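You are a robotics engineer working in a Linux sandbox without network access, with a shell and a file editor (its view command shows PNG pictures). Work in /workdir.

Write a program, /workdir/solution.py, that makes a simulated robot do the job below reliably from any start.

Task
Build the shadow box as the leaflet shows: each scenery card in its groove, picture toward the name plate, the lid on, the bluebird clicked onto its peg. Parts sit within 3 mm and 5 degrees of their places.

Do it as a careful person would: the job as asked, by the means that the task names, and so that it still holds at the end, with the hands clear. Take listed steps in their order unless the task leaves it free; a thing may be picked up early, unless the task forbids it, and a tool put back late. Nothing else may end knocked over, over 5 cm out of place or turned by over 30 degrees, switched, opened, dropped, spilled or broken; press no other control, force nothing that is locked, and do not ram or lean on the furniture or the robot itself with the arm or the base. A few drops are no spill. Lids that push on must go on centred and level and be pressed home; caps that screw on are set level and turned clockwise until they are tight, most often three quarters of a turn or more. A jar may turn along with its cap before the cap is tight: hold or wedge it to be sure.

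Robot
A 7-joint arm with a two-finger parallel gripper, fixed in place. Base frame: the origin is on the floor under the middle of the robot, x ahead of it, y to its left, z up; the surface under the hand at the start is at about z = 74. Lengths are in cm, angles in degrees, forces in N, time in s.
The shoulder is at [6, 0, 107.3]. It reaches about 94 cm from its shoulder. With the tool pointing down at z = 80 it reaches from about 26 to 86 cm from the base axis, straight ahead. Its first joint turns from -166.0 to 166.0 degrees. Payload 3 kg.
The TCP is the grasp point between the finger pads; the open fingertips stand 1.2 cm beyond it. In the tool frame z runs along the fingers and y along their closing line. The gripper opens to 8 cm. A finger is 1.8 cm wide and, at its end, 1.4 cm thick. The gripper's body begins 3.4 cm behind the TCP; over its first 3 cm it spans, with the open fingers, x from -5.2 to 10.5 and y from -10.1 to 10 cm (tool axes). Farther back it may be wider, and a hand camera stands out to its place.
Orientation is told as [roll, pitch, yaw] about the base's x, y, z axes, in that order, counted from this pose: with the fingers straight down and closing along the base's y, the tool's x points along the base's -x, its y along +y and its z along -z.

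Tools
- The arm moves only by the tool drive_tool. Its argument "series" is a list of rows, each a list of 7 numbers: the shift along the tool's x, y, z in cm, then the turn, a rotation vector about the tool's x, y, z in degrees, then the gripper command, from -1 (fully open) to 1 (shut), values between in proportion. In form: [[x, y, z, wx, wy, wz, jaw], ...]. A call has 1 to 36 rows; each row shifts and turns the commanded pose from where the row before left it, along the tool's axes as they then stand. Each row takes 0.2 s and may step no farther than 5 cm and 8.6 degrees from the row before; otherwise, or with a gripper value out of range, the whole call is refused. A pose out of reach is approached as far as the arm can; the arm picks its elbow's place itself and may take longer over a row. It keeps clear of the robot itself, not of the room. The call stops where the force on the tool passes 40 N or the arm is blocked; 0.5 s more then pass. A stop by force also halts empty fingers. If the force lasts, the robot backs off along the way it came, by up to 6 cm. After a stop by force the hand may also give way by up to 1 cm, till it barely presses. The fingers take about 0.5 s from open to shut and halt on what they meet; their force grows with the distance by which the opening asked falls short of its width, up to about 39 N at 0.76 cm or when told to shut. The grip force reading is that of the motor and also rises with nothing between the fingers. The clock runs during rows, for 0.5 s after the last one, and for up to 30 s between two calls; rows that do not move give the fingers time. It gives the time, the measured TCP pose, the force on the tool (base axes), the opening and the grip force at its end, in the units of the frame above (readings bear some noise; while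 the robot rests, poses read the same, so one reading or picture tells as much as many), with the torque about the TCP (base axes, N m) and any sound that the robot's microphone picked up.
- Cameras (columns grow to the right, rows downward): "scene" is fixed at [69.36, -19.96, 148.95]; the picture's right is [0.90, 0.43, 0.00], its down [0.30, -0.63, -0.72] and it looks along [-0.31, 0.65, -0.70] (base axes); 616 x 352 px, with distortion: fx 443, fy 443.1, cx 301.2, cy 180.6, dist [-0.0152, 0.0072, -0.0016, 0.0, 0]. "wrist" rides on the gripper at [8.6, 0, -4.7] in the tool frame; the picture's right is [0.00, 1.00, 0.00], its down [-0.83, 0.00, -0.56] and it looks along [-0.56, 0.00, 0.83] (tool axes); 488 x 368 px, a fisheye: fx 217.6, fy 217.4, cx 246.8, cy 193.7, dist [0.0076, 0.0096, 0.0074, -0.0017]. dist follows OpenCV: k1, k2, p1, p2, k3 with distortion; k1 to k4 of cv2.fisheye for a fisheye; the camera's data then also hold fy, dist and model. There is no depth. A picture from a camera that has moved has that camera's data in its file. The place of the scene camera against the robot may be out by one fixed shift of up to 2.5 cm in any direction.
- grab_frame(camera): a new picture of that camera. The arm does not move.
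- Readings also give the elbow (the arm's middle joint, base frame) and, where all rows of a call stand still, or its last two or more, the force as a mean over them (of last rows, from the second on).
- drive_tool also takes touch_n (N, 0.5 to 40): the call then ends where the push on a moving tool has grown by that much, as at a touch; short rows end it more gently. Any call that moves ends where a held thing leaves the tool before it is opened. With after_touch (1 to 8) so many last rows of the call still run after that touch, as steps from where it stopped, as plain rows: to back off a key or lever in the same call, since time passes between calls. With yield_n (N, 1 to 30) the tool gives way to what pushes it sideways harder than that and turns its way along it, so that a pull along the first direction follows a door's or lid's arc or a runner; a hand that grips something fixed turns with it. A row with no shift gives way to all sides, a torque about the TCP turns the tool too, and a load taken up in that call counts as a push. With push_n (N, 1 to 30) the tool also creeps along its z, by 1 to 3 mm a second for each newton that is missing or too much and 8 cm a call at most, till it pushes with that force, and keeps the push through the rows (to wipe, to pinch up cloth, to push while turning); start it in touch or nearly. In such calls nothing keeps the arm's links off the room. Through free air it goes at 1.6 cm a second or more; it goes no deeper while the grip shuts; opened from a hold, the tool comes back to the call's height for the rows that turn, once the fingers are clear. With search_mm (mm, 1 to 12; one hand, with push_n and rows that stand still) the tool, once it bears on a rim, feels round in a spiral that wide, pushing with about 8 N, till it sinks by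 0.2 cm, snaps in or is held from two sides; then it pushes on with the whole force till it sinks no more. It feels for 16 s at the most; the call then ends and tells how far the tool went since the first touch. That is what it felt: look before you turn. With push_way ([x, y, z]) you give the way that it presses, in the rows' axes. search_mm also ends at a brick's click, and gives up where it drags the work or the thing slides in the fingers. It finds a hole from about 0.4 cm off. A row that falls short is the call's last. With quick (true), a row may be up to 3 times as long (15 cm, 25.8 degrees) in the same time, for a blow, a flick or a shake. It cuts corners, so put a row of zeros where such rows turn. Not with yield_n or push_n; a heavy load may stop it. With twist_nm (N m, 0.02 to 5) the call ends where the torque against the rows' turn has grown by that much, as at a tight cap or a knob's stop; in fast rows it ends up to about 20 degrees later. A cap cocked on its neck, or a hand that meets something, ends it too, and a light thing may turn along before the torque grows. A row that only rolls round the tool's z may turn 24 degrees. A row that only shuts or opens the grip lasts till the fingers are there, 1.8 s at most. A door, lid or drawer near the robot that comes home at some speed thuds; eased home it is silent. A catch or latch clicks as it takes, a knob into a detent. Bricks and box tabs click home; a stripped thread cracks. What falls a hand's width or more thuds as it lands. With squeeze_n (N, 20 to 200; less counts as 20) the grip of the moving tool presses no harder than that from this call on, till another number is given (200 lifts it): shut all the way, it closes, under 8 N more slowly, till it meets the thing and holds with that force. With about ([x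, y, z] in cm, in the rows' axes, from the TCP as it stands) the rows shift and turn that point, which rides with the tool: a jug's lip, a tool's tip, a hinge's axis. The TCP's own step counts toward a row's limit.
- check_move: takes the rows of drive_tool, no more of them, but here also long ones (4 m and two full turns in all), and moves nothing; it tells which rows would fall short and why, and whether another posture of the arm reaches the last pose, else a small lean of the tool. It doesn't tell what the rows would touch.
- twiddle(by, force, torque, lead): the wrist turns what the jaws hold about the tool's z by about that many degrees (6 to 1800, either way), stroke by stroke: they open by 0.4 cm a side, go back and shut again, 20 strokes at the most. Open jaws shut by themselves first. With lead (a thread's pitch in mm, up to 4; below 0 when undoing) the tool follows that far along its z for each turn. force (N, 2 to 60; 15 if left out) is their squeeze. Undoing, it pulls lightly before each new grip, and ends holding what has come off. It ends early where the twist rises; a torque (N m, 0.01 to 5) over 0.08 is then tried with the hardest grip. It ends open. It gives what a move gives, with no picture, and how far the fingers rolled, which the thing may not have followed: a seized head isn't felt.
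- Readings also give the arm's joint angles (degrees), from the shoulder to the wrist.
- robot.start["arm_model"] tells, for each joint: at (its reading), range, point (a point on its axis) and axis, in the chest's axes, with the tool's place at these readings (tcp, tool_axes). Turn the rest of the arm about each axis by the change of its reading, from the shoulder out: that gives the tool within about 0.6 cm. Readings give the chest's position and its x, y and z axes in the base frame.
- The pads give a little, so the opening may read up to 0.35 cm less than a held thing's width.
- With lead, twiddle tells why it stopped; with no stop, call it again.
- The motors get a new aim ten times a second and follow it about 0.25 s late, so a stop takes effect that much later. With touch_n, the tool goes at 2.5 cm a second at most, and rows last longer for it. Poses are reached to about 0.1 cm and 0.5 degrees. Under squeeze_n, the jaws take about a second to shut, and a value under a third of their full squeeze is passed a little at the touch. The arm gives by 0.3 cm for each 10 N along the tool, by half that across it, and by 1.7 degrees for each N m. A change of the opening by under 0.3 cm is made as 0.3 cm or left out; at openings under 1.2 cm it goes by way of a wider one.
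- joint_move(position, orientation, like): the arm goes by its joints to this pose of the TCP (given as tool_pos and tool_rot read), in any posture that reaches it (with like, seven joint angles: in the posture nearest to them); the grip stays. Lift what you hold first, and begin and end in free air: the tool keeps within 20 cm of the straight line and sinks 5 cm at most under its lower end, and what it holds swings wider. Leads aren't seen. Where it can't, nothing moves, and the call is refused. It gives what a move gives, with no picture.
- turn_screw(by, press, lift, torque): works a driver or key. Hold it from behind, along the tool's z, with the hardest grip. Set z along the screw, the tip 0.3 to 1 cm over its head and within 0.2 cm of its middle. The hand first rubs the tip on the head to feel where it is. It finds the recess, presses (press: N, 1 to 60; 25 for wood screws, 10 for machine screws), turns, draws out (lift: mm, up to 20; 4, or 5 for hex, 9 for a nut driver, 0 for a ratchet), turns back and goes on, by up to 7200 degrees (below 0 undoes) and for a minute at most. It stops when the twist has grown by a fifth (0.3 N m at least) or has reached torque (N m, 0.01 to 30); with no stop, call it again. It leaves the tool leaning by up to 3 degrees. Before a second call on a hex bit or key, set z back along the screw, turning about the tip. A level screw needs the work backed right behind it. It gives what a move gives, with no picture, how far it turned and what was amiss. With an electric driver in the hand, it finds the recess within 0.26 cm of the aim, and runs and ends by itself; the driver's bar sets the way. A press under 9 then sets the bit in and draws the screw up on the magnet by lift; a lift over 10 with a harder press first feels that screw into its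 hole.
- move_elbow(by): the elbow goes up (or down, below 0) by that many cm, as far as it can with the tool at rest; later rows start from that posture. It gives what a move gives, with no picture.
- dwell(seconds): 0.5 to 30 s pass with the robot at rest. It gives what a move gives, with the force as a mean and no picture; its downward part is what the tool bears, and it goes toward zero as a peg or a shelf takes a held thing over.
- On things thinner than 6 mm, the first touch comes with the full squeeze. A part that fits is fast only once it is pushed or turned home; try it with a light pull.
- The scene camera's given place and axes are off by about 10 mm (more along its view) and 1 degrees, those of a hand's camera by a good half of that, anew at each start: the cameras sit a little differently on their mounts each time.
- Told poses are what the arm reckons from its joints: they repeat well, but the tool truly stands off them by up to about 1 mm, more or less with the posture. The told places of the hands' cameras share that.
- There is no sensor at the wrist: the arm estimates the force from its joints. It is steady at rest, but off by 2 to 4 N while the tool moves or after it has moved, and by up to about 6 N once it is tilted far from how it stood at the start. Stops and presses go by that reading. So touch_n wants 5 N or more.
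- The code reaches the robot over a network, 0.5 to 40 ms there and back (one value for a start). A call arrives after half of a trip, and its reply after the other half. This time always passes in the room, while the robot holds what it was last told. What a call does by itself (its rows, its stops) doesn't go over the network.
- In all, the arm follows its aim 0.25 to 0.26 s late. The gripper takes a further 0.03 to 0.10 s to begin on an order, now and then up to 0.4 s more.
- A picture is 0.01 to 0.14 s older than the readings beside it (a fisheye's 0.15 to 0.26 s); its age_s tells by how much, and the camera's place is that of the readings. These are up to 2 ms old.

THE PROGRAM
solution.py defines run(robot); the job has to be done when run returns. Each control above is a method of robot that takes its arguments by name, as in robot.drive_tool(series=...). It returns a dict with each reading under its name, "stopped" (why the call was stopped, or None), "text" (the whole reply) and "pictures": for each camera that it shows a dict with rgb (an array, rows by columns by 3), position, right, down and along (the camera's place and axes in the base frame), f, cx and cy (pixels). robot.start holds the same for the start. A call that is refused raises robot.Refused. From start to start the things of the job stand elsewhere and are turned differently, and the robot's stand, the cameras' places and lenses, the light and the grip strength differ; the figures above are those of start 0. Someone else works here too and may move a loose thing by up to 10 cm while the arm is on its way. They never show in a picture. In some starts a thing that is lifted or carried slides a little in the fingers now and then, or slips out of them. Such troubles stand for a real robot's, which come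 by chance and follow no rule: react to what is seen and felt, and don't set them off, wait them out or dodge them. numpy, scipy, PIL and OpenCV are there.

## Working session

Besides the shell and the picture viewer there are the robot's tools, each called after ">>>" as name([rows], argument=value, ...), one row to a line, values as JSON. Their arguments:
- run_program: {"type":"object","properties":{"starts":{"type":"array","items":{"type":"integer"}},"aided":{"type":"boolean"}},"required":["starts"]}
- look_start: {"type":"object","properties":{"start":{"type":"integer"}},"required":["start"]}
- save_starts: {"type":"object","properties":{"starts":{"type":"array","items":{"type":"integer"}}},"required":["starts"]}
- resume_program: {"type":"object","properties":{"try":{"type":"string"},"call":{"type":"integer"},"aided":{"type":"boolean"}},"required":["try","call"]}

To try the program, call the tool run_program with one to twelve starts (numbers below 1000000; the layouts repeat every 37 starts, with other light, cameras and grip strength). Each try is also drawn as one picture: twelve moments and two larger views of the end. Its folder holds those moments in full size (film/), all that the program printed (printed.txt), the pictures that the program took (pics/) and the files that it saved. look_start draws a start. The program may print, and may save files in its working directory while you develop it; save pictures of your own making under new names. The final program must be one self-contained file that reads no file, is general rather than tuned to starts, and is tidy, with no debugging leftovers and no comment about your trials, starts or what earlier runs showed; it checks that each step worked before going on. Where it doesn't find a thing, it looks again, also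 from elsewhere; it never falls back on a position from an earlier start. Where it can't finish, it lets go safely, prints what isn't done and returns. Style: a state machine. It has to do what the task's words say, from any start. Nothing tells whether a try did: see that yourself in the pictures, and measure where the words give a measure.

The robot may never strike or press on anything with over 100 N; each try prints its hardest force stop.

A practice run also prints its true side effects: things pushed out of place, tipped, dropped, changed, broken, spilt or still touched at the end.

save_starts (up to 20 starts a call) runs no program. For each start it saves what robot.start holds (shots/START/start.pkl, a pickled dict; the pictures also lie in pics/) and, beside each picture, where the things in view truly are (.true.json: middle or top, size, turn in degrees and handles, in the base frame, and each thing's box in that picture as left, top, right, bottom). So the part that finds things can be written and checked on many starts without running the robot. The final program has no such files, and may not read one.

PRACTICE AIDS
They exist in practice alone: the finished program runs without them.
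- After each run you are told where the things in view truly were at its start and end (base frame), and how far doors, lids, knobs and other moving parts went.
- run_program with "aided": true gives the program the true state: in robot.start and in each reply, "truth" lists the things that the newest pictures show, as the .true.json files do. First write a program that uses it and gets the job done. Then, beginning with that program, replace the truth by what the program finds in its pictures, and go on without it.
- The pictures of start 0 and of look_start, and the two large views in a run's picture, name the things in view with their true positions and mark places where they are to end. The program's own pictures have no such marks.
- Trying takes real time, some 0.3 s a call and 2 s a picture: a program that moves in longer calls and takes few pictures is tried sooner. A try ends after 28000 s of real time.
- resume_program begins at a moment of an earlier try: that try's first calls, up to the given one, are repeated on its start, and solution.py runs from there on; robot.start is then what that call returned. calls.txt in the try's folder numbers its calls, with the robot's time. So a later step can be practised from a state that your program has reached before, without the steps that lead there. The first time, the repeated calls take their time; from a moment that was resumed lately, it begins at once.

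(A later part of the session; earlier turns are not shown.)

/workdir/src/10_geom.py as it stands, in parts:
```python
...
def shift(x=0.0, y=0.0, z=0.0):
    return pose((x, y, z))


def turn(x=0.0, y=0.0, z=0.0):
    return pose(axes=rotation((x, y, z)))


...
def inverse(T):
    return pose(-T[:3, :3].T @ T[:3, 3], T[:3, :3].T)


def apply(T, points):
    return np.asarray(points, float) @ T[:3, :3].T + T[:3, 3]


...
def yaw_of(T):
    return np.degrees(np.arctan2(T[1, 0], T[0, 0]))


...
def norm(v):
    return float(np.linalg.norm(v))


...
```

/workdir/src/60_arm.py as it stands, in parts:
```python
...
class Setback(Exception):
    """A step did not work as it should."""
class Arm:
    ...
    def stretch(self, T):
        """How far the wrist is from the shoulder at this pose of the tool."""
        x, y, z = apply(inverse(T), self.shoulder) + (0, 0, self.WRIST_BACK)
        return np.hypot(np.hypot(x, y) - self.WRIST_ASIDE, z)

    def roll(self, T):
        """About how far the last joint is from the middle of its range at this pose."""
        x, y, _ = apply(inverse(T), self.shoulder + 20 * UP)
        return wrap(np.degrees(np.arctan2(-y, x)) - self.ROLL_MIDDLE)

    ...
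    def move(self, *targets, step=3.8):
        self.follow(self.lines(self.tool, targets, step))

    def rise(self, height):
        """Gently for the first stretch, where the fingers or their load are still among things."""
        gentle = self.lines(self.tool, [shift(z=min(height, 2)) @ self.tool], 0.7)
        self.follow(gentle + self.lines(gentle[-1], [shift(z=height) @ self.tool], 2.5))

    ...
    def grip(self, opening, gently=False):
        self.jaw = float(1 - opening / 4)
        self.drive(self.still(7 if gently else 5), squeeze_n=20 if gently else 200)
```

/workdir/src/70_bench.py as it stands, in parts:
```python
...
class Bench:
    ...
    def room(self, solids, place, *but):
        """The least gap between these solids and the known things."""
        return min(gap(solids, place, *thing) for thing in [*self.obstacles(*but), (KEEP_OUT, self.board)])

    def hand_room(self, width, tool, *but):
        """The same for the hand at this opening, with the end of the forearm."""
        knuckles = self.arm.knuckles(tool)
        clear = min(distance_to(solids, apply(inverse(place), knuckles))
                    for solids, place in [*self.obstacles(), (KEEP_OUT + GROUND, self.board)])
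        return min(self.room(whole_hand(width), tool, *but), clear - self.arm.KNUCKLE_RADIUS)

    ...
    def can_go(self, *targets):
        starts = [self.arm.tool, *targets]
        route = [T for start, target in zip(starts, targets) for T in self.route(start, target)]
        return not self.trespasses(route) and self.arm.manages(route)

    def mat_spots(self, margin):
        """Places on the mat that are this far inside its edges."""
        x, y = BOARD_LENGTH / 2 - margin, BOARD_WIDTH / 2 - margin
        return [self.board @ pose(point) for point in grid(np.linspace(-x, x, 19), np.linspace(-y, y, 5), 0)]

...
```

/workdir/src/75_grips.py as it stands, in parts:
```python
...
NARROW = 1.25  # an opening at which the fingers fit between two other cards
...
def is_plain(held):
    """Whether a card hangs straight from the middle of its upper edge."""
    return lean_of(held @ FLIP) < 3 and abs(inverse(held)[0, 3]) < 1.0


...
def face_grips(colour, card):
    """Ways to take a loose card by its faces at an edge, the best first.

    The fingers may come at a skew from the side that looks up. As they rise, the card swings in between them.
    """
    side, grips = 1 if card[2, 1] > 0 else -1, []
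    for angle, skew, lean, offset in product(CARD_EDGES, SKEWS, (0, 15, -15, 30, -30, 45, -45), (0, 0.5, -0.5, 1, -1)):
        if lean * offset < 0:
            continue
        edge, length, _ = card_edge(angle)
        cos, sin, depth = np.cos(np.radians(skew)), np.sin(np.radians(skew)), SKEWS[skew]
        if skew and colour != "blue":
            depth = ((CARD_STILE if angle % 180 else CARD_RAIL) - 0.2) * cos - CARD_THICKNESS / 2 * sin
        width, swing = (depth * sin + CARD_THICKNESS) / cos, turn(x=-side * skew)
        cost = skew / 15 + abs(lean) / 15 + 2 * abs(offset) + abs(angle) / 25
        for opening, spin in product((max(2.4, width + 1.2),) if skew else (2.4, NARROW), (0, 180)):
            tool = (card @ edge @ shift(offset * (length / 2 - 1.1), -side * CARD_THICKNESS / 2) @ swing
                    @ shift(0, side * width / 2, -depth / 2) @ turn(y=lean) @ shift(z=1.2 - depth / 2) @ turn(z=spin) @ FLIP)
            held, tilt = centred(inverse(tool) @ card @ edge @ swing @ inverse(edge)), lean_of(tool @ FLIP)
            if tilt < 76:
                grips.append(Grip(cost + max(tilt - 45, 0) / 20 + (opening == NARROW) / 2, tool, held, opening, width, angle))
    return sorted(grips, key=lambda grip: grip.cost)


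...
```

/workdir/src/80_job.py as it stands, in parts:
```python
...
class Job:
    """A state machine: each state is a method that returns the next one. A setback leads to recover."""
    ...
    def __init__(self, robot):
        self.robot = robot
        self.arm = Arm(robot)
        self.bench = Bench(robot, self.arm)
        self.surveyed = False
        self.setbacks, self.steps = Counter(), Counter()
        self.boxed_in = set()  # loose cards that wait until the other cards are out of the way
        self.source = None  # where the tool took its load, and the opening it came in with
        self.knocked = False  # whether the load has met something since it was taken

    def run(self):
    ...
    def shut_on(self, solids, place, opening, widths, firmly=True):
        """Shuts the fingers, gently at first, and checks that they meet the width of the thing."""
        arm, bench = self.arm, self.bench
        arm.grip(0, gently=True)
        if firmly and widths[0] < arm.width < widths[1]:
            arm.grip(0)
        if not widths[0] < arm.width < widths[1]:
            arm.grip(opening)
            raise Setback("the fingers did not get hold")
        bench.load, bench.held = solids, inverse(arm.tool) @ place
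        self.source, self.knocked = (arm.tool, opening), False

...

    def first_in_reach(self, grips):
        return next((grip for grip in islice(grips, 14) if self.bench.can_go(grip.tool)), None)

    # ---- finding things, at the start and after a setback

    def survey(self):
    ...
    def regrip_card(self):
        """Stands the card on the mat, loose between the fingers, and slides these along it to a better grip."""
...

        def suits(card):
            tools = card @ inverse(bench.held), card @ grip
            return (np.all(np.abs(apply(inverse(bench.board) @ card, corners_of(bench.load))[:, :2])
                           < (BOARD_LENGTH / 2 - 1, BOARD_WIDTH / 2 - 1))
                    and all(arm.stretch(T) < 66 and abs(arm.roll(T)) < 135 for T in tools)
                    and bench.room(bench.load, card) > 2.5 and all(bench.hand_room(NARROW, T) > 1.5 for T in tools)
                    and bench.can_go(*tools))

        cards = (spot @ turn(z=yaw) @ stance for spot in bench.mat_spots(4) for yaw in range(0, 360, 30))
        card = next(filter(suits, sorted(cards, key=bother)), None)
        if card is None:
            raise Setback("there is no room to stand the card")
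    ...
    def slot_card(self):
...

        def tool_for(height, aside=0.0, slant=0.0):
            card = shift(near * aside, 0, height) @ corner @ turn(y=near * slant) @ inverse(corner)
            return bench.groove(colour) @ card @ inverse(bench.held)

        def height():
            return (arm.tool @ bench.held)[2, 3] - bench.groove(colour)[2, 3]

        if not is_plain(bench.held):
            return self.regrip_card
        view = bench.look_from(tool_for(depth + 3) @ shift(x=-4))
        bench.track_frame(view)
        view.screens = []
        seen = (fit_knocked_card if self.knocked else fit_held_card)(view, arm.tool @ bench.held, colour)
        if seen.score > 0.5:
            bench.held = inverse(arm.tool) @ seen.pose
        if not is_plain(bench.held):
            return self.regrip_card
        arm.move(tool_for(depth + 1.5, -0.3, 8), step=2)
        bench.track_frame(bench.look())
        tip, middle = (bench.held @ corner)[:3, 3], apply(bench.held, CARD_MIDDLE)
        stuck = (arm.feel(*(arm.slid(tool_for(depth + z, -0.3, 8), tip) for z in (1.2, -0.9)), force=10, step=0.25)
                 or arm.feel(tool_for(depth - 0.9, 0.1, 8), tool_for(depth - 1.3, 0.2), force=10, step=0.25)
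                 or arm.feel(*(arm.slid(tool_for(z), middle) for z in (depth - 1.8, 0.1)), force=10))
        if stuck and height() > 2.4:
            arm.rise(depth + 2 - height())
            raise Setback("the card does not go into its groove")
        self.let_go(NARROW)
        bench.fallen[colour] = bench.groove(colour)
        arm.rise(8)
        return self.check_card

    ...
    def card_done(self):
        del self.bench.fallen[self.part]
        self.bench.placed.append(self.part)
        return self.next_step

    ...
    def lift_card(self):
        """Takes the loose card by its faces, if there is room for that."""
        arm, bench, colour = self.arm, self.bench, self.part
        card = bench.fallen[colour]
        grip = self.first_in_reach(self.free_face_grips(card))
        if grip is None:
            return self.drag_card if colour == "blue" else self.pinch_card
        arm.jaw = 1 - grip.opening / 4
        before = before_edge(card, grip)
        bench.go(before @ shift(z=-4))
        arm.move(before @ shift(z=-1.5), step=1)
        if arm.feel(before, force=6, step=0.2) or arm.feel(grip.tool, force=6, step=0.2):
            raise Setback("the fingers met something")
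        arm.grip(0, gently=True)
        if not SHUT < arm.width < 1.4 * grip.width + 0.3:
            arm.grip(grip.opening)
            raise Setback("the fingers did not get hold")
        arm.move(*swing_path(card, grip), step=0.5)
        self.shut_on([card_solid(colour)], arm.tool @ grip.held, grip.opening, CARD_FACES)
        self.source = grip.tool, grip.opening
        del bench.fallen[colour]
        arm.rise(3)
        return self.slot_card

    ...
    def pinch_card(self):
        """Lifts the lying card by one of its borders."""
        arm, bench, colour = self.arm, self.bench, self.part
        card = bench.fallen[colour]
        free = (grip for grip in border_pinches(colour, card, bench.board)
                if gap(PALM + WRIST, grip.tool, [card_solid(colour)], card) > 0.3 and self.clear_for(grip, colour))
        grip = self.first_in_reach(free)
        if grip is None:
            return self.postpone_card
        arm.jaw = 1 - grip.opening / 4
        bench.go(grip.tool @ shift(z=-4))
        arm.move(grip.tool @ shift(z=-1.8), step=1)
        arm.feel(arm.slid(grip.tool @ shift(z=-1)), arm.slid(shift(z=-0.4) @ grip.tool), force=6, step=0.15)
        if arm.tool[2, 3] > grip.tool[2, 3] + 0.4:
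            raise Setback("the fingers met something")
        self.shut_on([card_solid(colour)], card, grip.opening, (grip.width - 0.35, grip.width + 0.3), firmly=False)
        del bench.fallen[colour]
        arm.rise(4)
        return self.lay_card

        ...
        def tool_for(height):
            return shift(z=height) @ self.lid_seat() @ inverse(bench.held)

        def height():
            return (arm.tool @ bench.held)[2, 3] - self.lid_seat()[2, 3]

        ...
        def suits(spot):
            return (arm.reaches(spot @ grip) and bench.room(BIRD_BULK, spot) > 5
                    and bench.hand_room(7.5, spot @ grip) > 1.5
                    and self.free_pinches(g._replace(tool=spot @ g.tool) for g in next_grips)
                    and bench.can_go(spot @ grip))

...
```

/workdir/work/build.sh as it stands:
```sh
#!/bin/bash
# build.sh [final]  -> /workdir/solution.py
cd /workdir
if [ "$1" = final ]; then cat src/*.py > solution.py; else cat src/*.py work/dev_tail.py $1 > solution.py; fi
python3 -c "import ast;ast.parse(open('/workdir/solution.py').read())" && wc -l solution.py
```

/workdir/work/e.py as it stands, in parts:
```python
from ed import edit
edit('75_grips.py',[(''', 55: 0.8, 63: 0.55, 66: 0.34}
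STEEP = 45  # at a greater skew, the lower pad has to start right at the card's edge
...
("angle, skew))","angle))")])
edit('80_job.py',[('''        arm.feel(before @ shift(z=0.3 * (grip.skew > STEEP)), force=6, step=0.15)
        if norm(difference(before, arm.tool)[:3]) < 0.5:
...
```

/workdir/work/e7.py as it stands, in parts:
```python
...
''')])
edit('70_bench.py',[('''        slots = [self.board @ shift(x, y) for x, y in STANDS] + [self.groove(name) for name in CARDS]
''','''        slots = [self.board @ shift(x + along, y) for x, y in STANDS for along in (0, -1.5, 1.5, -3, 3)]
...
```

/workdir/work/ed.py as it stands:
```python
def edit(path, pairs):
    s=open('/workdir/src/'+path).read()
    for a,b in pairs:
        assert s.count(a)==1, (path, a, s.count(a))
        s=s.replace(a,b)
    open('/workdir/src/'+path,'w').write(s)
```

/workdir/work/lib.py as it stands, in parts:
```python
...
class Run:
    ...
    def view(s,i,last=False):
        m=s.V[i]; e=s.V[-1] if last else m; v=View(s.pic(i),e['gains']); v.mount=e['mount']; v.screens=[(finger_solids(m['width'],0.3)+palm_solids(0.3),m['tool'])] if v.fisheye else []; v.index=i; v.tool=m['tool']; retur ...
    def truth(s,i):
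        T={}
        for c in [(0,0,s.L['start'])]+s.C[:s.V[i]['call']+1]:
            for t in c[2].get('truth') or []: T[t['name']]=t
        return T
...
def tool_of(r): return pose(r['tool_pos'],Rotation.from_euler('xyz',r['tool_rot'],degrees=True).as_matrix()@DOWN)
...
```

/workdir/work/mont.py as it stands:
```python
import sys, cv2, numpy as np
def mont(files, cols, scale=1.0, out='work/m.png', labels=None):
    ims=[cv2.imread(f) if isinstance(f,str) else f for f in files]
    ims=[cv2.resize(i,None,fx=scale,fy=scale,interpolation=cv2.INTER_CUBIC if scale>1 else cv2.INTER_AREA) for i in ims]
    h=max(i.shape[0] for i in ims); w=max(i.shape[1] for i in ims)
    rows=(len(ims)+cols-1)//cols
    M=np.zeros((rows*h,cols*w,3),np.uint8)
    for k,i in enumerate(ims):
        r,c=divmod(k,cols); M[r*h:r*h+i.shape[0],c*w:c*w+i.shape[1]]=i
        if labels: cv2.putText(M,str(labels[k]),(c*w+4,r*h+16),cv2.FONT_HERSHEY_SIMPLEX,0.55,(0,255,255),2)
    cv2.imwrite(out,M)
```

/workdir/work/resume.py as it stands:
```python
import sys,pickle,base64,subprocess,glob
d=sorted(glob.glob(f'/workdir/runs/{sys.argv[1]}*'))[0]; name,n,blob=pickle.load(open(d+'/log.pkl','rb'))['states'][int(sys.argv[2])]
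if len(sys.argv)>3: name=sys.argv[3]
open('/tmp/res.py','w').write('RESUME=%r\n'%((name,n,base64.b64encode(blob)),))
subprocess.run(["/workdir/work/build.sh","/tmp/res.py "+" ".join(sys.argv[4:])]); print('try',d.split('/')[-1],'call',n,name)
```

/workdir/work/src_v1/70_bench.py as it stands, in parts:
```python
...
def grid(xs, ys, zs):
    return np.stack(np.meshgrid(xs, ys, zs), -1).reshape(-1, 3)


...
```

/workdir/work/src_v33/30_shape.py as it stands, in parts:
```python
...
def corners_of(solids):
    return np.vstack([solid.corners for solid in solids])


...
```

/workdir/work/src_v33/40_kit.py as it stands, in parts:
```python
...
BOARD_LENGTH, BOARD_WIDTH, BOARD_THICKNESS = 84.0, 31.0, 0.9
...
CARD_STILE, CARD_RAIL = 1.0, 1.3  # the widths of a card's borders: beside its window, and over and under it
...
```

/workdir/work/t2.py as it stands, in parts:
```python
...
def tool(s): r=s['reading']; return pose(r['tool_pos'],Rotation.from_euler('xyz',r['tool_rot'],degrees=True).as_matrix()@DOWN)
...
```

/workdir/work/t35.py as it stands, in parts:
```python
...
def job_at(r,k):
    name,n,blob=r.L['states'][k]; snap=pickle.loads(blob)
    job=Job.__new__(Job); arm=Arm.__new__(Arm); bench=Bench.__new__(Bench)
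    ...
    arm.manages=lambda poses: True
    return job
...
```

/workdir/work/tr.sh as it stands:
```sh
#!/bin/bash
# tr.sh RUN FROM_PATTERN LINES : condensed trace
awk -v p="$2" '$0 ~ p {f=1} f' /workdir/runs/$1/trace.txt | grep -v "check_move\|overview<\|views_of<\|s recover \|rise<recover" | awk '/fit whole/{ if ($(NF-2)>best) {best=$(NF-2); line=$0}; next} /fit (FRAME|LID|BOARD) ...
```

```bash
cd /workdir; cat work/t71.py; cat work/t35.py; grep -n "^STATE\|^==\|^>>" runs/037_start31/trace.txt | head -80
```

```text
from t35 import *
r=Run('037_start31'); k=[s[0] for s in r.L['states']].index('regrip_card'); job=job_at(r,k); arm,bench=job.arm,job.bench; B=inverse(bench.board)
print('frame',(B@bench.frame)[:2,3].round(1),yaw_of(B@bench.frame),'lid',(B@bench.lid)[:2,3].round(1),yaw_of(B@bench.lid),'bird',(B@bench.bird)[:2,3].round(1),'shoulder',apply(B,arm.shoulder).round(1))
stance,grip=next_regrip(bench.held); print(lean_of(bench.held@FLIP),inverse(bench.held)[:3,3])
rows=[]
for spot in bench.mat_spots(4):
  for yaw in range(0,360,30):
    card=spot@turn(z=yaw)@stance; tools=card@inverse(bench.held),card@grip
    if not np.all(np.abs(apply(B@card,corners_of(bench.load))[:,:2])<(41,14.5)): continue
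    st=max(arm.stretch(T) for T in tools); ro=max(abs(arm.roll(T)) for T in tools); rm=bench.room(bench.load,card)
    if rm<0.8 or st>71 or ro>165: continue
    rows.append((*(B@spot)[:2,3],yaw,st,ro,rm,min(bench.hand_room(NARROW,T) for T in tools)))
for x in sorted(rows,key=lambda x:-x[-1])[:16]: print(np.round(x,1))
from t34 import *
def job_at(r,k):
    name,n,blob=r.L['states'][k]; snap=pickle.loads(blob)
    job=Job.__new__(Job); arm=Arm.__new__(Arm); bench=Bench.__new__(Bench)
    vars(job).update(snap['job'],arm=arm,bench=bench); vars(arm).update(snap['arm'],reading=[c[2] for c in r.C[:n] if 'joint angles' in c[2]][-1]); vars(bench).update(snap['bench'],arm=arm)
    L=snap['load']; bench.load=[] if not L else [card_solid(L)] if L in CARDS else LID.solids if L=='lid' else BIRD.solids
    arm.manages=lambda poses: True
    return job
if __name__=='__main__':
    for name in ('024_start6','024_start12','024_start13','024_start0'):
        r=Run(name); a=[]
        for n,k,out,w in r.C:
            if n=='drive_tool':
                J,A=joints(r,out['joint angles']); T=tool_of(out); x,y,_=apply(inverse(T),J[0]+20*UP); c=apply(inverse(T),J[5]+4*A[5]); a.append(wrap(np.degrees(np.arctan2(c[1],c[0])-np.arctan2(y,x))))
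        print(name,np.percentile(a,[0,5,50,95,100]))
        k=[s[0] for s in r.L['states']].index('pinch_bird'); job=job_at(r,k); arm,bench=job.arm,job.bench
        print(' bird',apply(inverse(bench.board),bench.bird[:3,3]),yaw_of(bench.bird),lean_of(bench.bird))
        for g in bird_pinches(bench.bird,bench.board):
            if standing(g.held) is not None:
                print('  ',round(g.cost,1),round(lean_of(g.tool@FLIP)),'room',np.round([bench.room(whole_hand(g.opening),shift(z=z)@g.tool,'bird') for z in (0,5,10)],1),'roll',round(arm.roll(g.tool)),'stretch',round(arm.stretch(g.tool)))
        n=r.L['states'][k][1]
        for c in r.C[n:n+4]:
            if c[0]=='check_move': print('  ',c[2]['text'][:250])
1:== [0] survey blue @0
39:== [1] pick_card blue @22
53:== [2] slot_card blue @32
54:== [3] regrip_card blue @32
57:== [4] recover blue @32
75:== [5] slot_card blue @41
76:== [6] regrip_card blue @41
79:== [7] recover blue @41
97:== [8] slot_card blue @50
98:== [9] regrip_card blue @50
101:== [10] recover blue @50
119:== [11] slot_card blue @59
120:== [12] regrip_card blue @59
123:== [13] recover blue @59
130:== [14] recover blue @63
148:== [15] find_card blue @72
199:== [16] lift_card blue @90
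200:== [17] drag_card blue @90
201:== [18] postpone_card blue @90
202:== [19] pick_card purple @90
216:== [20] slot_card purple @100
229:== [21] check_card purple @109
232:== [22] pick_card teal @111
246:== [23] slot_card teal @121
259:== [24] check_card teal @130
262:== [25] pick_card green @132
276:== [26] slot_card green @142
289:== [27] check_card green @151
292:== [28] pick_card brown @153
306:== [29] slot_card brown @163
320:== [30] check_card brown @173
323:== [31] pick_card yellow @175
337:== [32] slot_card yellow @185
350:== [33] check_card yellow @194
353:== [34] pick_card red @196
367:== [35] slot_card red @206
371:== [36] recover red @207
389:== [37] find_card red @216
418:== [38] lift_card red @225
419:== [39] pinch_card red @225
428:== [40] recover red @231
446:== [41] find_card red @240
489:== [42] lift_card red @249
490:== [43] pinch_card red @249
499:== [44] recover red @255
517:== [45] find_card red @264
560:== [46] lift_card red @273
561:== [47] pinch_card red @273
570:== [48] recover red @279
588:== [49] find_card red @288
631:== [50] lift_card red @297
632:== [51] pinch_card red @297
641:== [52] recover red @303
659:== [53] find_card red @312
702:== [54] lift_card red @321
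703:== [55] pinch_card red @321
712:== [56] recover red @327
730:== [57] find_card red @336
773:== [58] lift_card red @345
774:== [59] pinch_card red @345
783:== [60] recover red @351
801:== [61] find_card red @360
844:== [62] lift_card red @369
845:== [63] pinch_card red @369
854:== [64] give_up red @375
```

```bash
cd /workdir/work; cat lib.py | head -70; cat > t72.py <<'E'
from t35 import *
r=Run('037_start31'); job=job_at(r,39); card=job.bench.fallen['red']
T=tool_of(r.C[229][2]); print(inverse(card)@T)
print(r.truth(64) if False else '')
ims=[]
for i in (61,62):
    v=r.view(i); ims.append(cv2.resize(np.uint8(np.clip(v.rgb,0,255)),None,fx=2,fy=2,interpolation=cv2.INTER_CUBIC))
cv2.imwrite('a.png',np.hstack(ims)[...,::-1])
E
python3 t72.py
```

```text
import os,sys,pickle,json,glob,time
sys.path.insert(0,'/workdir/work')
for _f in sorted(glob.glob('/workdir/src/*.py')): exec(compile(open(_f).read(),_f,'exec'))
from mont import mont
np.set_printoptions(suppress=True,linewidth=200,precision=2)
def draw(v,items,scale=2,crop=None,gamma=0.75):
    im=(255*np.clip(v.rgb[:,:,::-1]/255,0,1)**gamma).astype(np.uint8); im=cv2.resize(im,None,fx=scale,fy=scale,interpolation=cv2.INTER_CUBIC)
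    for sh,T in items:
        P=apply(T,sh.spots[sh.visible(apply(inverse(T),v.eye))]); P=P[v.shows(P)]
        for u in v.pixels(P): cv2.circle(im,tuple(np.round(((u+0.5)*scale-0.5)*8).astype(int)),6,(0,0,255),-1,cv2.LINE_AA,3)
    if crop: im=im[crop[1]*scale:crop[3]*scale,crop[0]*scale:crop[2]*scale]
    return im
def start_truth(i):
    T={}
    for c in ('scene','wrist'):
        for t in json.load(open(f'/workdir/shots/{i%37}/pics/000_{c}.true.json'))['things']: T[t['name']]=t
    bl=T['blue scenery card']; T['B']=flat(*bl['centre'][:2],74.9,bl['yaw'])@shift(34.5,-10.5)
    return T
class Run:
    def __init__(s,name):
        d=sorted(glob.glob(f'/workdir/runs/{name}')+glob.glob(f'/workdir/runs/{name}_*'))[0]; s.dir=d; s.L=pickle.load(open(d+'/log.pkl','rb')); s.V=s.L['views']; s.F=s.L['fits']; s.C=s.L['calls']
    def pic(s,i):
        p=dict(list(s.C[s.V[i]['call']][2]['pictures'].values())[0]); p['rgb']=cv2.imdecode(p['rgb'],1); return p
    def view(s,i,last=False):
        m=s.V[i]; e=s.V[-1] if last else m; v=View(s.pic(i),e['gains']); v.mount=e['mount']; v.screens=[(finger_solids(m['width'],0.3)+palm_solids(0.3),m['tool'])] if v.fisheye else []; v.index=i; v.tool=m['tool']; return v
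    def truth(s,i):
        T={}
        for c in [(0,0,s.L['start'])]+s.C[:s.V[i]['call']+1]:
            for t in c[2].get('truth') or []: T[t['name']]=t
        return T
    def sheet(s,idx,cols=4,scale=0.8,out='/workdir/work/a.png',crop=None):
        mont([draw(s.view(i,True),[],1,crop) for i in idx],cols,scale,out,[f"{i} {s.V[i]['where'].split('<')[0]}" for i in idx])
def tool_of(r): return pose(r['tool_pos'],Rotation.from_euler('xyz',r['tool_rot'],degrees=True).as_matrix()@DOWN)
def cmd_errors(r,first=0,last=999):
    aim=tool_of(r.L['start'])
    for n,(name,k,out,w) in enumerate(r.C):
        if name!='drive_tool': continue
        a0=aim
        for row in k['series']: aim=aim@nudge(np.array(row[:6]))
        T=tool_of(out)
        if out['stopped']: aim=T
        if first<=n<=last: print(n+1,w[:22].ljust(22),'move',difference(a0,aim).round(2),'err',difference(aim,T).round(2),np.array(out['joint angles']))
[[ 0.94  0.    0.34 -1.51]
 [ 0.34  0.   -0.94  0.39]
 [-0.    1.   -0.    0.63]
 [ 0.    0.    0.    1.  ]]
```

View /workdir/work/a.png

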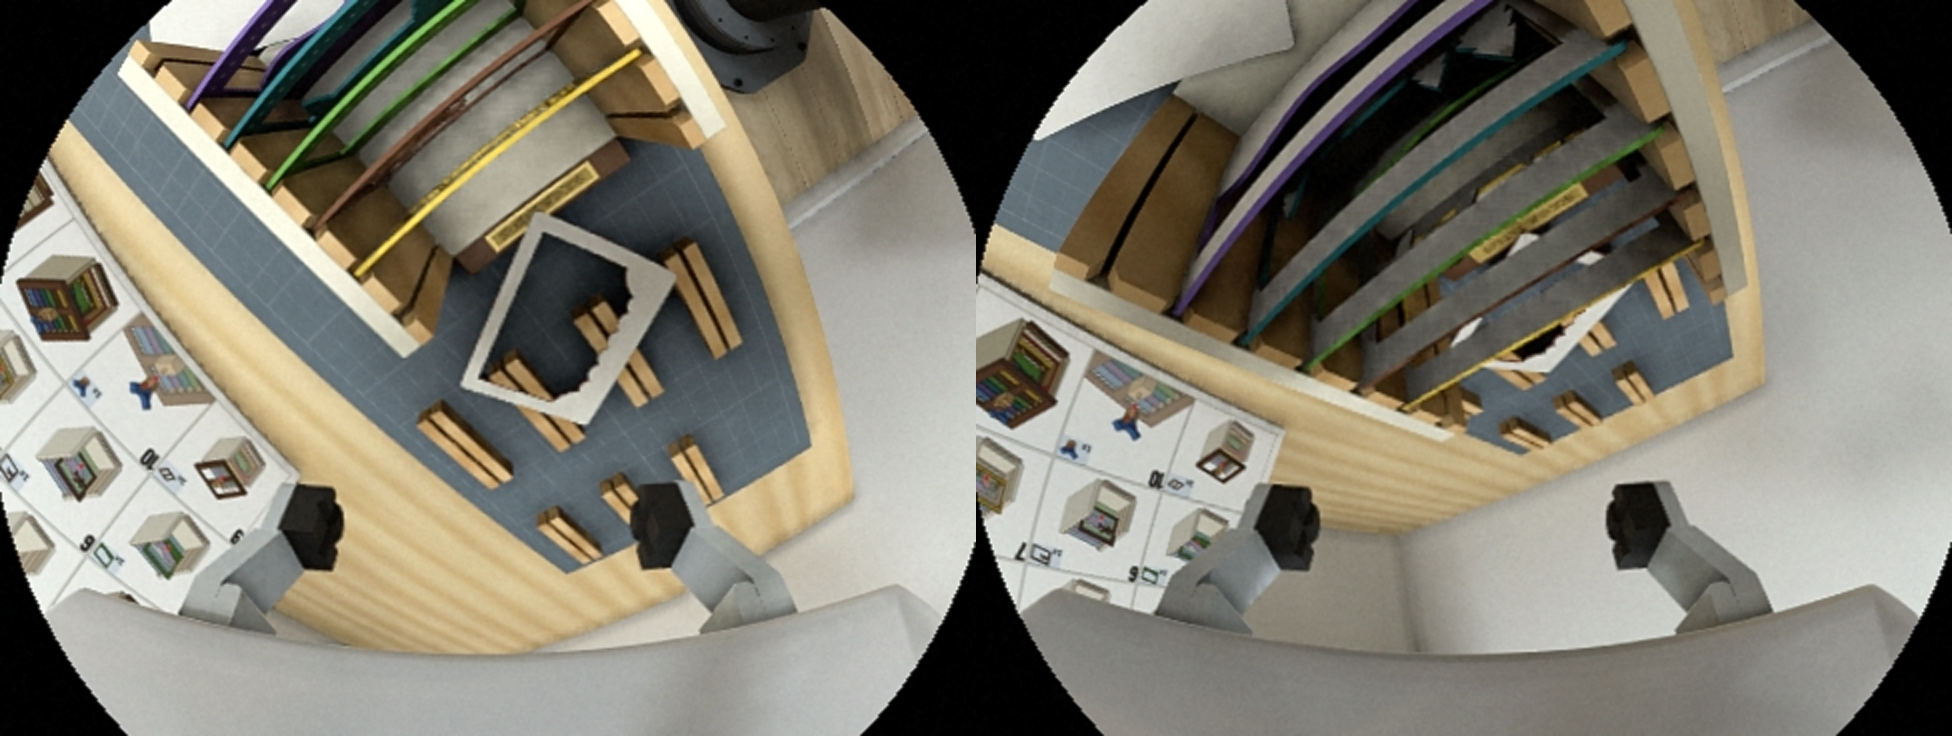

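```bash
cd /workdir/work; cp -r ../src src_v37; cat > e1.py <<'E'
from ed import edit
edit('80_job.py',[
("""        self.knocked = False  # whether the load has met something since it was taken
""","""        self.knocked = self.jammed = False  # since the load was taken: any setback, and one in the groove
        self.tried = []  # where the fingers have gone for a loose thing
"""),
("self.source, self.knocked = (arm.tool, opening), False","self.source, self.knocked, self.jammed = (arm.tool, opening), False, False"),
("""    def first_in_reach(self, grips):
        return next(""","""    def first_in_reach(self, grips):
        \"\"\"The first of the grips that the arm can get to; those at places that were tried before come last.\"\"\"
        if self.tried:
            grips = sorted(islice(grips, 40), key=lambda g: sum(norm(g.tool[:3, 3] - p) < 1.5 for p in self.tried))
        return next("""),
("""        if not is_plain(bench.held):
            return self.regrip_card
        arm.move(tool_for(depth + 1.5""","""        if self.jammed or not is_plain(bench.held):
            return self.regrip_card
        arm.move(tool_for(depth + 1.5"""),
("""            arm.rise(depth + 2 - height())
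""","""            self.jammed = True
            arm.rise(depth + 2 - height())
"""),
("""        arm.jaw = 1 - grip.opening / 4
        before = before_edge""","""        arm.jaw = 1 - grip.opening / 4
        self.tried.append(grip.tool[:3, 3])
        before = before_edge"""),
("""        arm.jaw = 1 - grip.opening / 4
        bench.go(grip.tool @ shift(z=-4))""","""        arm.jaw = 1 - grip.opening / 4
        self.tried.append(grip.tool[:3, 3])
        bench.go(grip.tool @ shift(z=-4))"""),
("(grip.width - 0.35, grip.width + 0.3), firmly=False)","(CARD_STILE - 0.35, grip.width + 0.3), firmly=False)"),
("""        del self.bench.fallen[self.part]
""","""        del self.bench.fallen[self.part]
        self.tried = []
"""),
("""        def suits(card):
            tools = card @ inverse(bench.held), card @ grip
            return (np.all(np.abs(apply(inverse(bench.board) @ card, corners_of(bench.load))[:, :2])
                           < (BOARD_LENGTH / 2 - 1, BOARD_WIDTH / 2 - 1))
                    and all(arm.stretch(T) < 66 and abs(arm.roll(T)) < 135 for T in tools)
                    and bench.room(bench.load, card) > 2.5 and all(bench.hand_room(NARROW, T) > 1.5 for T in tools)
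                    and bench.can_go(*tools))

        cards = (spot @ turn(z=yaw) @ stance for spot in bench.mat_spots(4) for yaw in range(0, 360, 30))
        card = next(filter(suits, sorted(cards, key=bother)), None)
""","""        def suits(card, spare):
            tools = card @ inverse(bench.held), card @ grip
            return (np.all(np.abs(apply(inverse(bench.board) @ card, corners_of(bench.load))[:, :2])
                           < (BOARD_LENGTH / 2 - 1, BOARD_WIDTH / 2 - 1))
                    and all(arm.stretch(T) < 71 - 2 * spare and abs(arm.roll(T)) < 170 - 14 * spare for T in tools)
                    and bench.room(bench.load, card) > spare
                    and all(bench.hand_room(NARROW, T) > 0.6 * spare for T in tools) and bench.can_go(*tools))

        cards = sorted((spot @ turn(z=yaw) @ stance for spot in bench.mat_spots(2.5) for yaw in range(0, 360, 15)),
                       key=bother)
        card = next((card for spare in (2.5, 1.5, 0.9) for card in cards if suits(card, spare)), None)
"""),
])
edit('70_bench.py',[("grid(np.linspace(-x, x, 19), np.linspace(-y, y, 5), 0)","grid(np.linspace(-x, x, 27), np.linspace(-y, y, 9), 0)")])
edit('75_grips.py',[("((CARD_STILE if angle % 180 else CARD_RAIL) - 0.2)","((CARD_STILE if angle else CARD_RAIL) - 0.2)")])
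E
python3 e1.py; sed -i 's/vars(job).update(snap\[.job.\], robot=rec, arm=arm, bench=bench)/vars(job).update({"tried": [], "jammed": False, **snap["job"]}, robot=rec, arm=arm, bench=bench)/' dev_tail.py; sed -i "s/vars(job).update(snap\['job'\],arm=arm,bench=bench)/vars(job).update({'tried':[],'jammed':False,**snap['job']},arm=arm,bench=bench)/" t35.py; grep -c tried dev_tail.py t35.py
cat > t73.py <<'E'
from t35 import *
r=Run('037_start31'); job=job_at(r,3); arm,bench=job.arm,job.bench; B=inverse(bench.board)
def go(T):
    print('go',(B@T@bench.held)[:3,3],yaw_of(B@T@bench.held),arm.stretch(T),arm.roll(T),bench.room(bench.load,shift(z=-4)@T@bench.held)); raise Setback('x')
bench.go=go; t=time.time()
try: job.regrip_card()
except Setback as e: print(e)
print(time.time()-t)
E
python3 t73.py; ./build.sh; grep -n "^==" ../runs/037_start22/trace.txt | sed -n 20,34p
```

```text
dev_tail.py:1
t35.py:1
go [-33.42  -9.75   4.  ] -14.999999999999998 47.7932674440745 -14.91124487211789 2.1186771476877198
x
2.22428035736084
2383 solution.py
320:== [19] check_card green @161
323:== [20] pick_card brown @163
337:== [21] slot_card brown @173
350:== [22] check_card brown @182
353:== [23] pick_card yellow @184
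367:== [24] slot_card yellow @194
380:== [25] check_card yellow @203
383:== [26] pick_card red @205
397:== [27] slot_card red @215
412:== [28] recover red @224
430:== [29] slot_card red @233
469:== [30] recover red @242
487:== [31] slot_card red @251
526:== [32] recover red @260
544:== [33] slot_card red @269
```

```bash
cd /workdir/work; python3 resume.py 037_start22 27
```

```text
2384 solution.py
try 037_start22 call 215 slot_card
```

>>> resume_program(try="037_start22", call=215, aided=true)

```text
start 22: the program ran to its end; ended at 558 s after 120 calls; force stops 0; side effects: none; picture: runs/038_start22/film.png
truly, at the start (base frame, cm): shadow box frame middle [48.3, 43.1, 80.7], turned -46.0 degrees; blue scenery card middle [31.3, 74.6, 79.9], turned -46.0 degrees; purple scenery card middle [32.5, 53.4, 79.9], turned -46.0 degrees; teal scenery card middle [21.3, 64.9, 79.9], turned -46.0 degrees; green scenery card middle [42.5, 63.2, 79.9], turned -46.0 degrees; brown scenery card middle [27.4, 48.4, 79.9], turned -46.0 degrees; yellow scenery card middle [26.3, 69.8, 79.9], turned -46.0 degrees; red scenery card middle [37.3, 58.2, 79.9], turned -46.0 degrees; shadow box lid middle [64.0, 29.0, 77.1], turned -46.0 degrees; wooden bluebird middle [53.4, 19.5, 75.9], turned 45.0 degrees; shadow box project board middle [47.9, 42.7, 75.2], turned -46.0 degrees
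truly, at the end (base frame, cm): shadow box frame middle [48.3, 43.3, 80.7], turned -46.0 degrees; blue scenery card middle [54.0, 49.0, 81.5], turned -46.0 degrees; purple scenery card middle [52.3, 47.3, 81.5], turned -46.0 degrees; teal scenery card middle [50.6, 45.7, 81.5], turned -46.0 degrees; green scenery card middle [48.9, 44.0, 81.5], turned -46.0 degrees; brown scenery card middle [47.2, 42.3, 81.5], turned -46.0 degrees; yellow scenery card middle [45.4, 40.6, 81.5], turned -46.0 degrees; red scenery card middle [43.8, 38.9, 81.5], turned -46.0 degrees; shadow box lid middle [48.9, 43.9, 88.0], turned -46.0 degrees; wooden bluebird middle [48.9, 43.9, 91.1], turned -46.0 degrees; shadow box project board middle [47.9, 42.7, 75.2], turned -46.0 degrees; shadow box leaflet middle [62.6, 74.4, 87.3], turned -50.0 degrees
The shadow box is built.
SETBACKS [('set_down_bird', 'bird', 'stopped in row 25: the held thing left the tool; the commanded pose is')] heard [('set_down_bird', 'thud'), ('feel<peg_bird', 'snap')]
cpu 9 s, calls 335, views 31
```

```bash
cd /workdir; ls runs | tail -3; work/tr.sh 038_start22 "slot_card red" 45 | cut -c1-190
```

```text
037_start28
037_start31
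038_start22
== [0] slot_card red @215
#216 346s slot_card<<lambda> 13r  p[40.94, 41.51, 99.0] r[-0.1, -0.1, 134.2] F[0.9, 0.4, -2.0] w0.19 q7 -85.5  
  fit FRAME v[0] fit_frame<track_frame<slot_card at [49.07 43.68 74.91] yaw -45.90 lean 0.01 moved [ 0.   -0.    0.    0.01  0.    0.01] score 0.82 n 930
  fit held v[0] fit_line<fit_held_card<fit_held_card at [41.01 41.5  89.66] yaw -45.88 lean 0.32 moved [ 0.    0.02 -0.    0.21  0.   -0.06] score 0.47 n 237
  fit held v[0] fit_line<fit_held_card<fit_held_card at [41.28 41.16 89.92] yaw -46.15 lean 0.43 moved [-0.   -0.04  0.    0.11 -0.   -0.27] score 0.54 n 238
   HELD [ 0.43 -0.02  0.26  0.32  0.   -0.32] 0.54
#218 348s slot_card<<lambda> 5r  p[44.33, 38.36, 98.03] r[0.4, -7.8, 134.3] F[1.2, 0.6, -2.4] w0.19 q7 -99.4  
  fit FRAME v[1] fit_frame<track_frame<slot_card at [49.09 43.65 74.94] yaw -45.86 lean 0.02 moved [-0.   -0.    0.    0.01  0.01  0.01] score 0.85 n 797
#220 351s feel<slot_card<<lambda> 11r {t: 10} p[44.38, 38.39, 95.69] r[0.4, -7.8, 134.3] F[0.2, -0.1, -1.2] w0.19 q7 -100.7  
#221 353s feel<slot_card<<lambda> 10r {t: 10} p[43.7, 38.87, 94.41] r[0.1, -0.2, 134.5] F[0.3, 0.1, -1.5] w0.19 q7 -91.3  
#222 356s feel<slot_card<<lambda> 19r {t: 10} p[43.62, 38.94, 91.2] r[0.2, -0.2, 134.3] F[0.4, -0.2, -0.6] w0.19 q7 -93.1 TOUCH@9
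#223 359s feel<slot_card<<lambda> 12r {t: 10} p[43.74, 39.01, 85.79] r[0.1, -0.4, 134.4] F[3.1, -2.2, 1.0] w0.19 q7 -95.9  
#224 360s grip<let_go<slot_card 5r {sq: 200} p[43.61, 39.09, 85.71] r[0.1, -0.4, 134.4] F[0.8, 0.1, -1.2] w1.19 q7 -95.7  
#225 362s rise<slot_card<<lambda> 8r  p[43.71, 39.12, 93.76] r[0.1, -0.4, 134.4] F[0.2, 0.5, -1.9] w1.19 q7 -91.9  
== [1] check_card red @225
#226 364s check_card 4r  p[39.37, 34.91, 93.72] r[0.1, -0.4, 134.4] F[0.8, 0.0, -1.0] w1.19 q7 -89.0  
  fit red v[2] check_card at [43.82 38.71 76.75] yaw -46.07 lean 0.13 moved [-0.12 -0.02  0.26  0.12 -0.04 -0.21] score 0.81 n 140
== [2] pick_lid lid @227
#228 368s pick_lid 19r  p[64.21, 29.09, 90.68] r[0.3, 0.4, 44.3] F[0.4, 0.1, -1.7] w7.99 q7 -30.7  
  fit LID v[3] track_lid<pick_lid at [64.06 29.02 74.99] yaw -45.63 lean 0.05 moved [-0.   -0.03  0.09  0.29 -0.39  0.1 ] score 0.96 n 549
#230 370s pick_lid 7r  p[64.07, 29.14, 82.61] r[0.0, 0.0, 44.4] F[-0.3, 1.1, -0.4] w7.99 q7 -32.8  
  fit LID v[4] track_lid<pick_lid at [64.05 29.04 75.02] yaw -45.72 lean 0.10 moved [-0.02  0.02  0.04 -0.03 -0.14 -0.09] score 0.88 n 508
#232 372s take<pick_lid 4r  p[63.97, 29.05, 80.66] r[0.0, 0.0, 44.4] F[0.8, 0.0, -1.3] w4.59 q7 -34.2  
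#233 373s feel<take<pick_lid 6r {t: 8.0} p[64.08, 29.01, 77.68] r[-0.4, -0.3, 44.4] F[0.0, -0.1, -0.7] w4.59 q7 -34.9  
#234 376s grip<shut_on<take 7r {sq: 20} p[64.07, 29.03, 77.67] r[-0.3, -0.3, 44.4] F[-0.1, -0.2, -0.7] w2.19 q7 -34.9  
#235 378s grip<shut_on<take 5r {sq: 200} p[64.06, 29.04, 77.67] r[-0.3, -0.4, 44.4] F[0.5, -0.2, -1.0] w2.19 q7 -34.9  
#236 379s rise<pick_lid 6r  p[64.09, 29.04, 80.69] r[-0.3, -0.3, 44.4] F[0.3, -0.3, -2.0] w2.19 q7 -33.8  
== [3] seat_lid lid @236
#237 383s seat_lid 14r  p[49.06, 43.55, 96.52] r[0.0, -0.2, 44.3] F[0.3, -0.8, -1.9] w2.19 q7 -7.2  
  fit FRAME v[6] fit_frame<track_frame<seat_lid at [48.98 43.91 74.96] yaw -46.15 lean 0.00 moved [-0.  0.  0. -0.  0.  0.] score 0.87 n 618
#240 384s seat_lid 5r  p[49.01, 43.9, 90.97] r[-0.3, -0.5, 43.8] F[0.3, -0.6, -1.8] w2.19 q7 -8.3  
#242 388s feel<seat_lid 15r {t: 8.0} p[49.03, 43.9, 88.56] r[-0.2, -0.4, 43.9] F[-1.0, 1.2, 0.2] w2.19 q7 -10.0 TOUCH@13
#243 389s feel<seat_lid 5r {t: 8.0} p[49.03, 43.9, 88.56] r[-0.2, -0.5, 43.8] F[-0.5, 0.5, 0.7] w2.19 q7 -9.9 TOUCH@3
#244 391s press<seat_lid 14r {t: 20} p[49.03, 43.91, 88.56] r[-0.2, -0.5, 43.9] F[0.5, 0.1, -0.8] w2.19 q7 -9.8 TOUCH@10
#245 393s grip<let_go<seat_lid 5r {sq: 200} p[49.03, 43.9, 88.56] r[-0.2, -0.5, 43.9] F[0.5, -0.2, -1.0] w4.21 q7 -9.8  
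#246 395s rise<seat_lid 8r  p[48.96, 43.85, 97.53] r[-0.2, -0.5, 43.9] F[-0.1, 1.0, -2.2] w4.21 q7 -5.6  
  fit LID v[8] track_lid<seat_lid at [49.01 43.88 85.91] yaw -46.28 lean 0.08 moved [ 0.04  0.    0.05 -0.03  0.08 -0.13] score 0.87 n 547
== [4] find_bird bird @247
#248 398s look_at_bird<search_bird<find_bird 13r  p[52.08, 15.0, 91.1] r[-0.2, -21.3, 67.2] F[0.9, 1.1, -2.2] w7.99 q7 -90.9  
#250 402s look_at_bird<search_bird<find_bird 14r  p[51.89, 24.15, 90.88] r[0.2, 15.1, 112.0] F[-0.3, -0.9, -0.6] w7.99 q7 -71.1  
  fit BIRD v[9, 10] fit_bird<look_at_bird<search_bird at [52.16 20.74 76.22] yaw 45.58 lean 98.59 moved [-0.01  0.03 -0.01  0.76  0.27  0.69] score 0.83 n 606
  fit BIRD v[9, 10] fit_bird<look_at_bird<search_bird at [52.16 20.74 76.22] yaw 45.60 lean 98.65 moved [ 0.   -0.   -0.    0.09  0.14  0.66] score 0.83 n 605
  fit BIRD v[9, 10] fit_bird<look_at_bird<search_bird at [52.16 20.73 76.23] yaw 45.60 lean 98.65 moved [-0.01  0.02 -0.    0.3   0.16  0.38] score 0.82 n 605
  fit BIRD v[9, 10] fit_bird<look_at_bird<search_bird at [52.23 20.74 76.23] yaw -139.04 lean 95.82 moved [ 0.02 -0.03  0.02  1.35  0.64 -1.85] score 0.38 n 648
== [5] pinch_bird bird @251
```

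```bash
cd /workdir/work; cat > x_jam.py <<'E'
_slot1 = Job.slot_card; _once = [1]
def _slot(self):
    if _once: _once.pop(); self.jammed = True
    return _slot1(self)
Job.slot_card = _slot
E
python3 resume.py 037_start22 29 slot_card /workdir/work/x_jam.py; sed -n '/^def fit_line/,/^def fit_knocked_card/p' ../src/50_match.py
```

```text
2389 solution.py
try 037_start22 call 233 slot_card
```

>>> resume_program(try="037_start22", call=233, aided=true)

```text
start 22: the program ran to its end; ended at 566 s after 107 calls; force stops 0; side effects: none; picture: runs/039_start22/film.png
truly, at the start (base frame, cm): shadow box frame middle [48.3, 43.1, 80.7], turned -46.0 degrees; blue scenery card middle [31.3, 74.6, 79.9], turned -46.0 degrees; purple scenery card middle [32.5, 53.4, 79.9], turned -46.0 degrees; teal scenery card middle [21.3, 64.9, 79.9], turned -46.0 degrees; green scenery card middle [42.5, 63.2, 79.9], turned -46.0 degrees; brown scenery card middle [27.4, 48.4, 79.9], turned -46.0 degrees; yellow scenery card middle [26.3, 69.8, 79.9], turned -46.0 degrees; red scenery card middle [37.3, 58.2, 79.9], turned -46.0 degrees; shadow box lid middle [64.0, 29.0, 77.1], turned -46.0 degrees; wooden bluebird middle [53.4, 19.5, 75.9], turned 45.0 degrees; shadow box project board middle [47.9, 42.7, 75.2], turned -46.0 degrees
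truly, at the end (base frame, cm): shadow box frame middle [48.3, 43.0, 80.7], turned -46.0 degrees; blue scenery card middle [54.0, 48.7, 81.5], turned -46.0 degrees; purple scenery card middle [52.3, 47.0, 81.5], turned -46.0 degrees; teal scenery card middle [50.6, 45.4, 81.5], turned -45.0 degrees; green scenery card middle [48.9, 43.7, 81.5], turned -46.0 degrees; brown scenery card middle [47.2, 42.1, 81.5], turned -46.0 degrees; yellow scenery card middle [45.4, 40.3, 81.5], turned -46.0 degrees; red scenery card middle [43.8, 38.7, 81.5], turned -46.0 degrees; shadow box lid middle [49.0, 43.8, 88.0], turned -46.0 degrees; wooden bluebird middle [49.0, 43.8, 91.1], turned -46.0 degrees; shadow box project board middle [47.9, 42.7, 75.2], turned -46.0 degrees; shadow box leaflet middle [62.6, 74.4, 87.3], turned -50.0 degrees
The shadow box is built.
SETBACKS [('pinch_bird', 'bird', 'stopped in row 6: the held thing left the tool; the commanded pose is ')] heard [('feel<peg_bird', 'snap')]
cpu 10 s, calls 340, views 27
```

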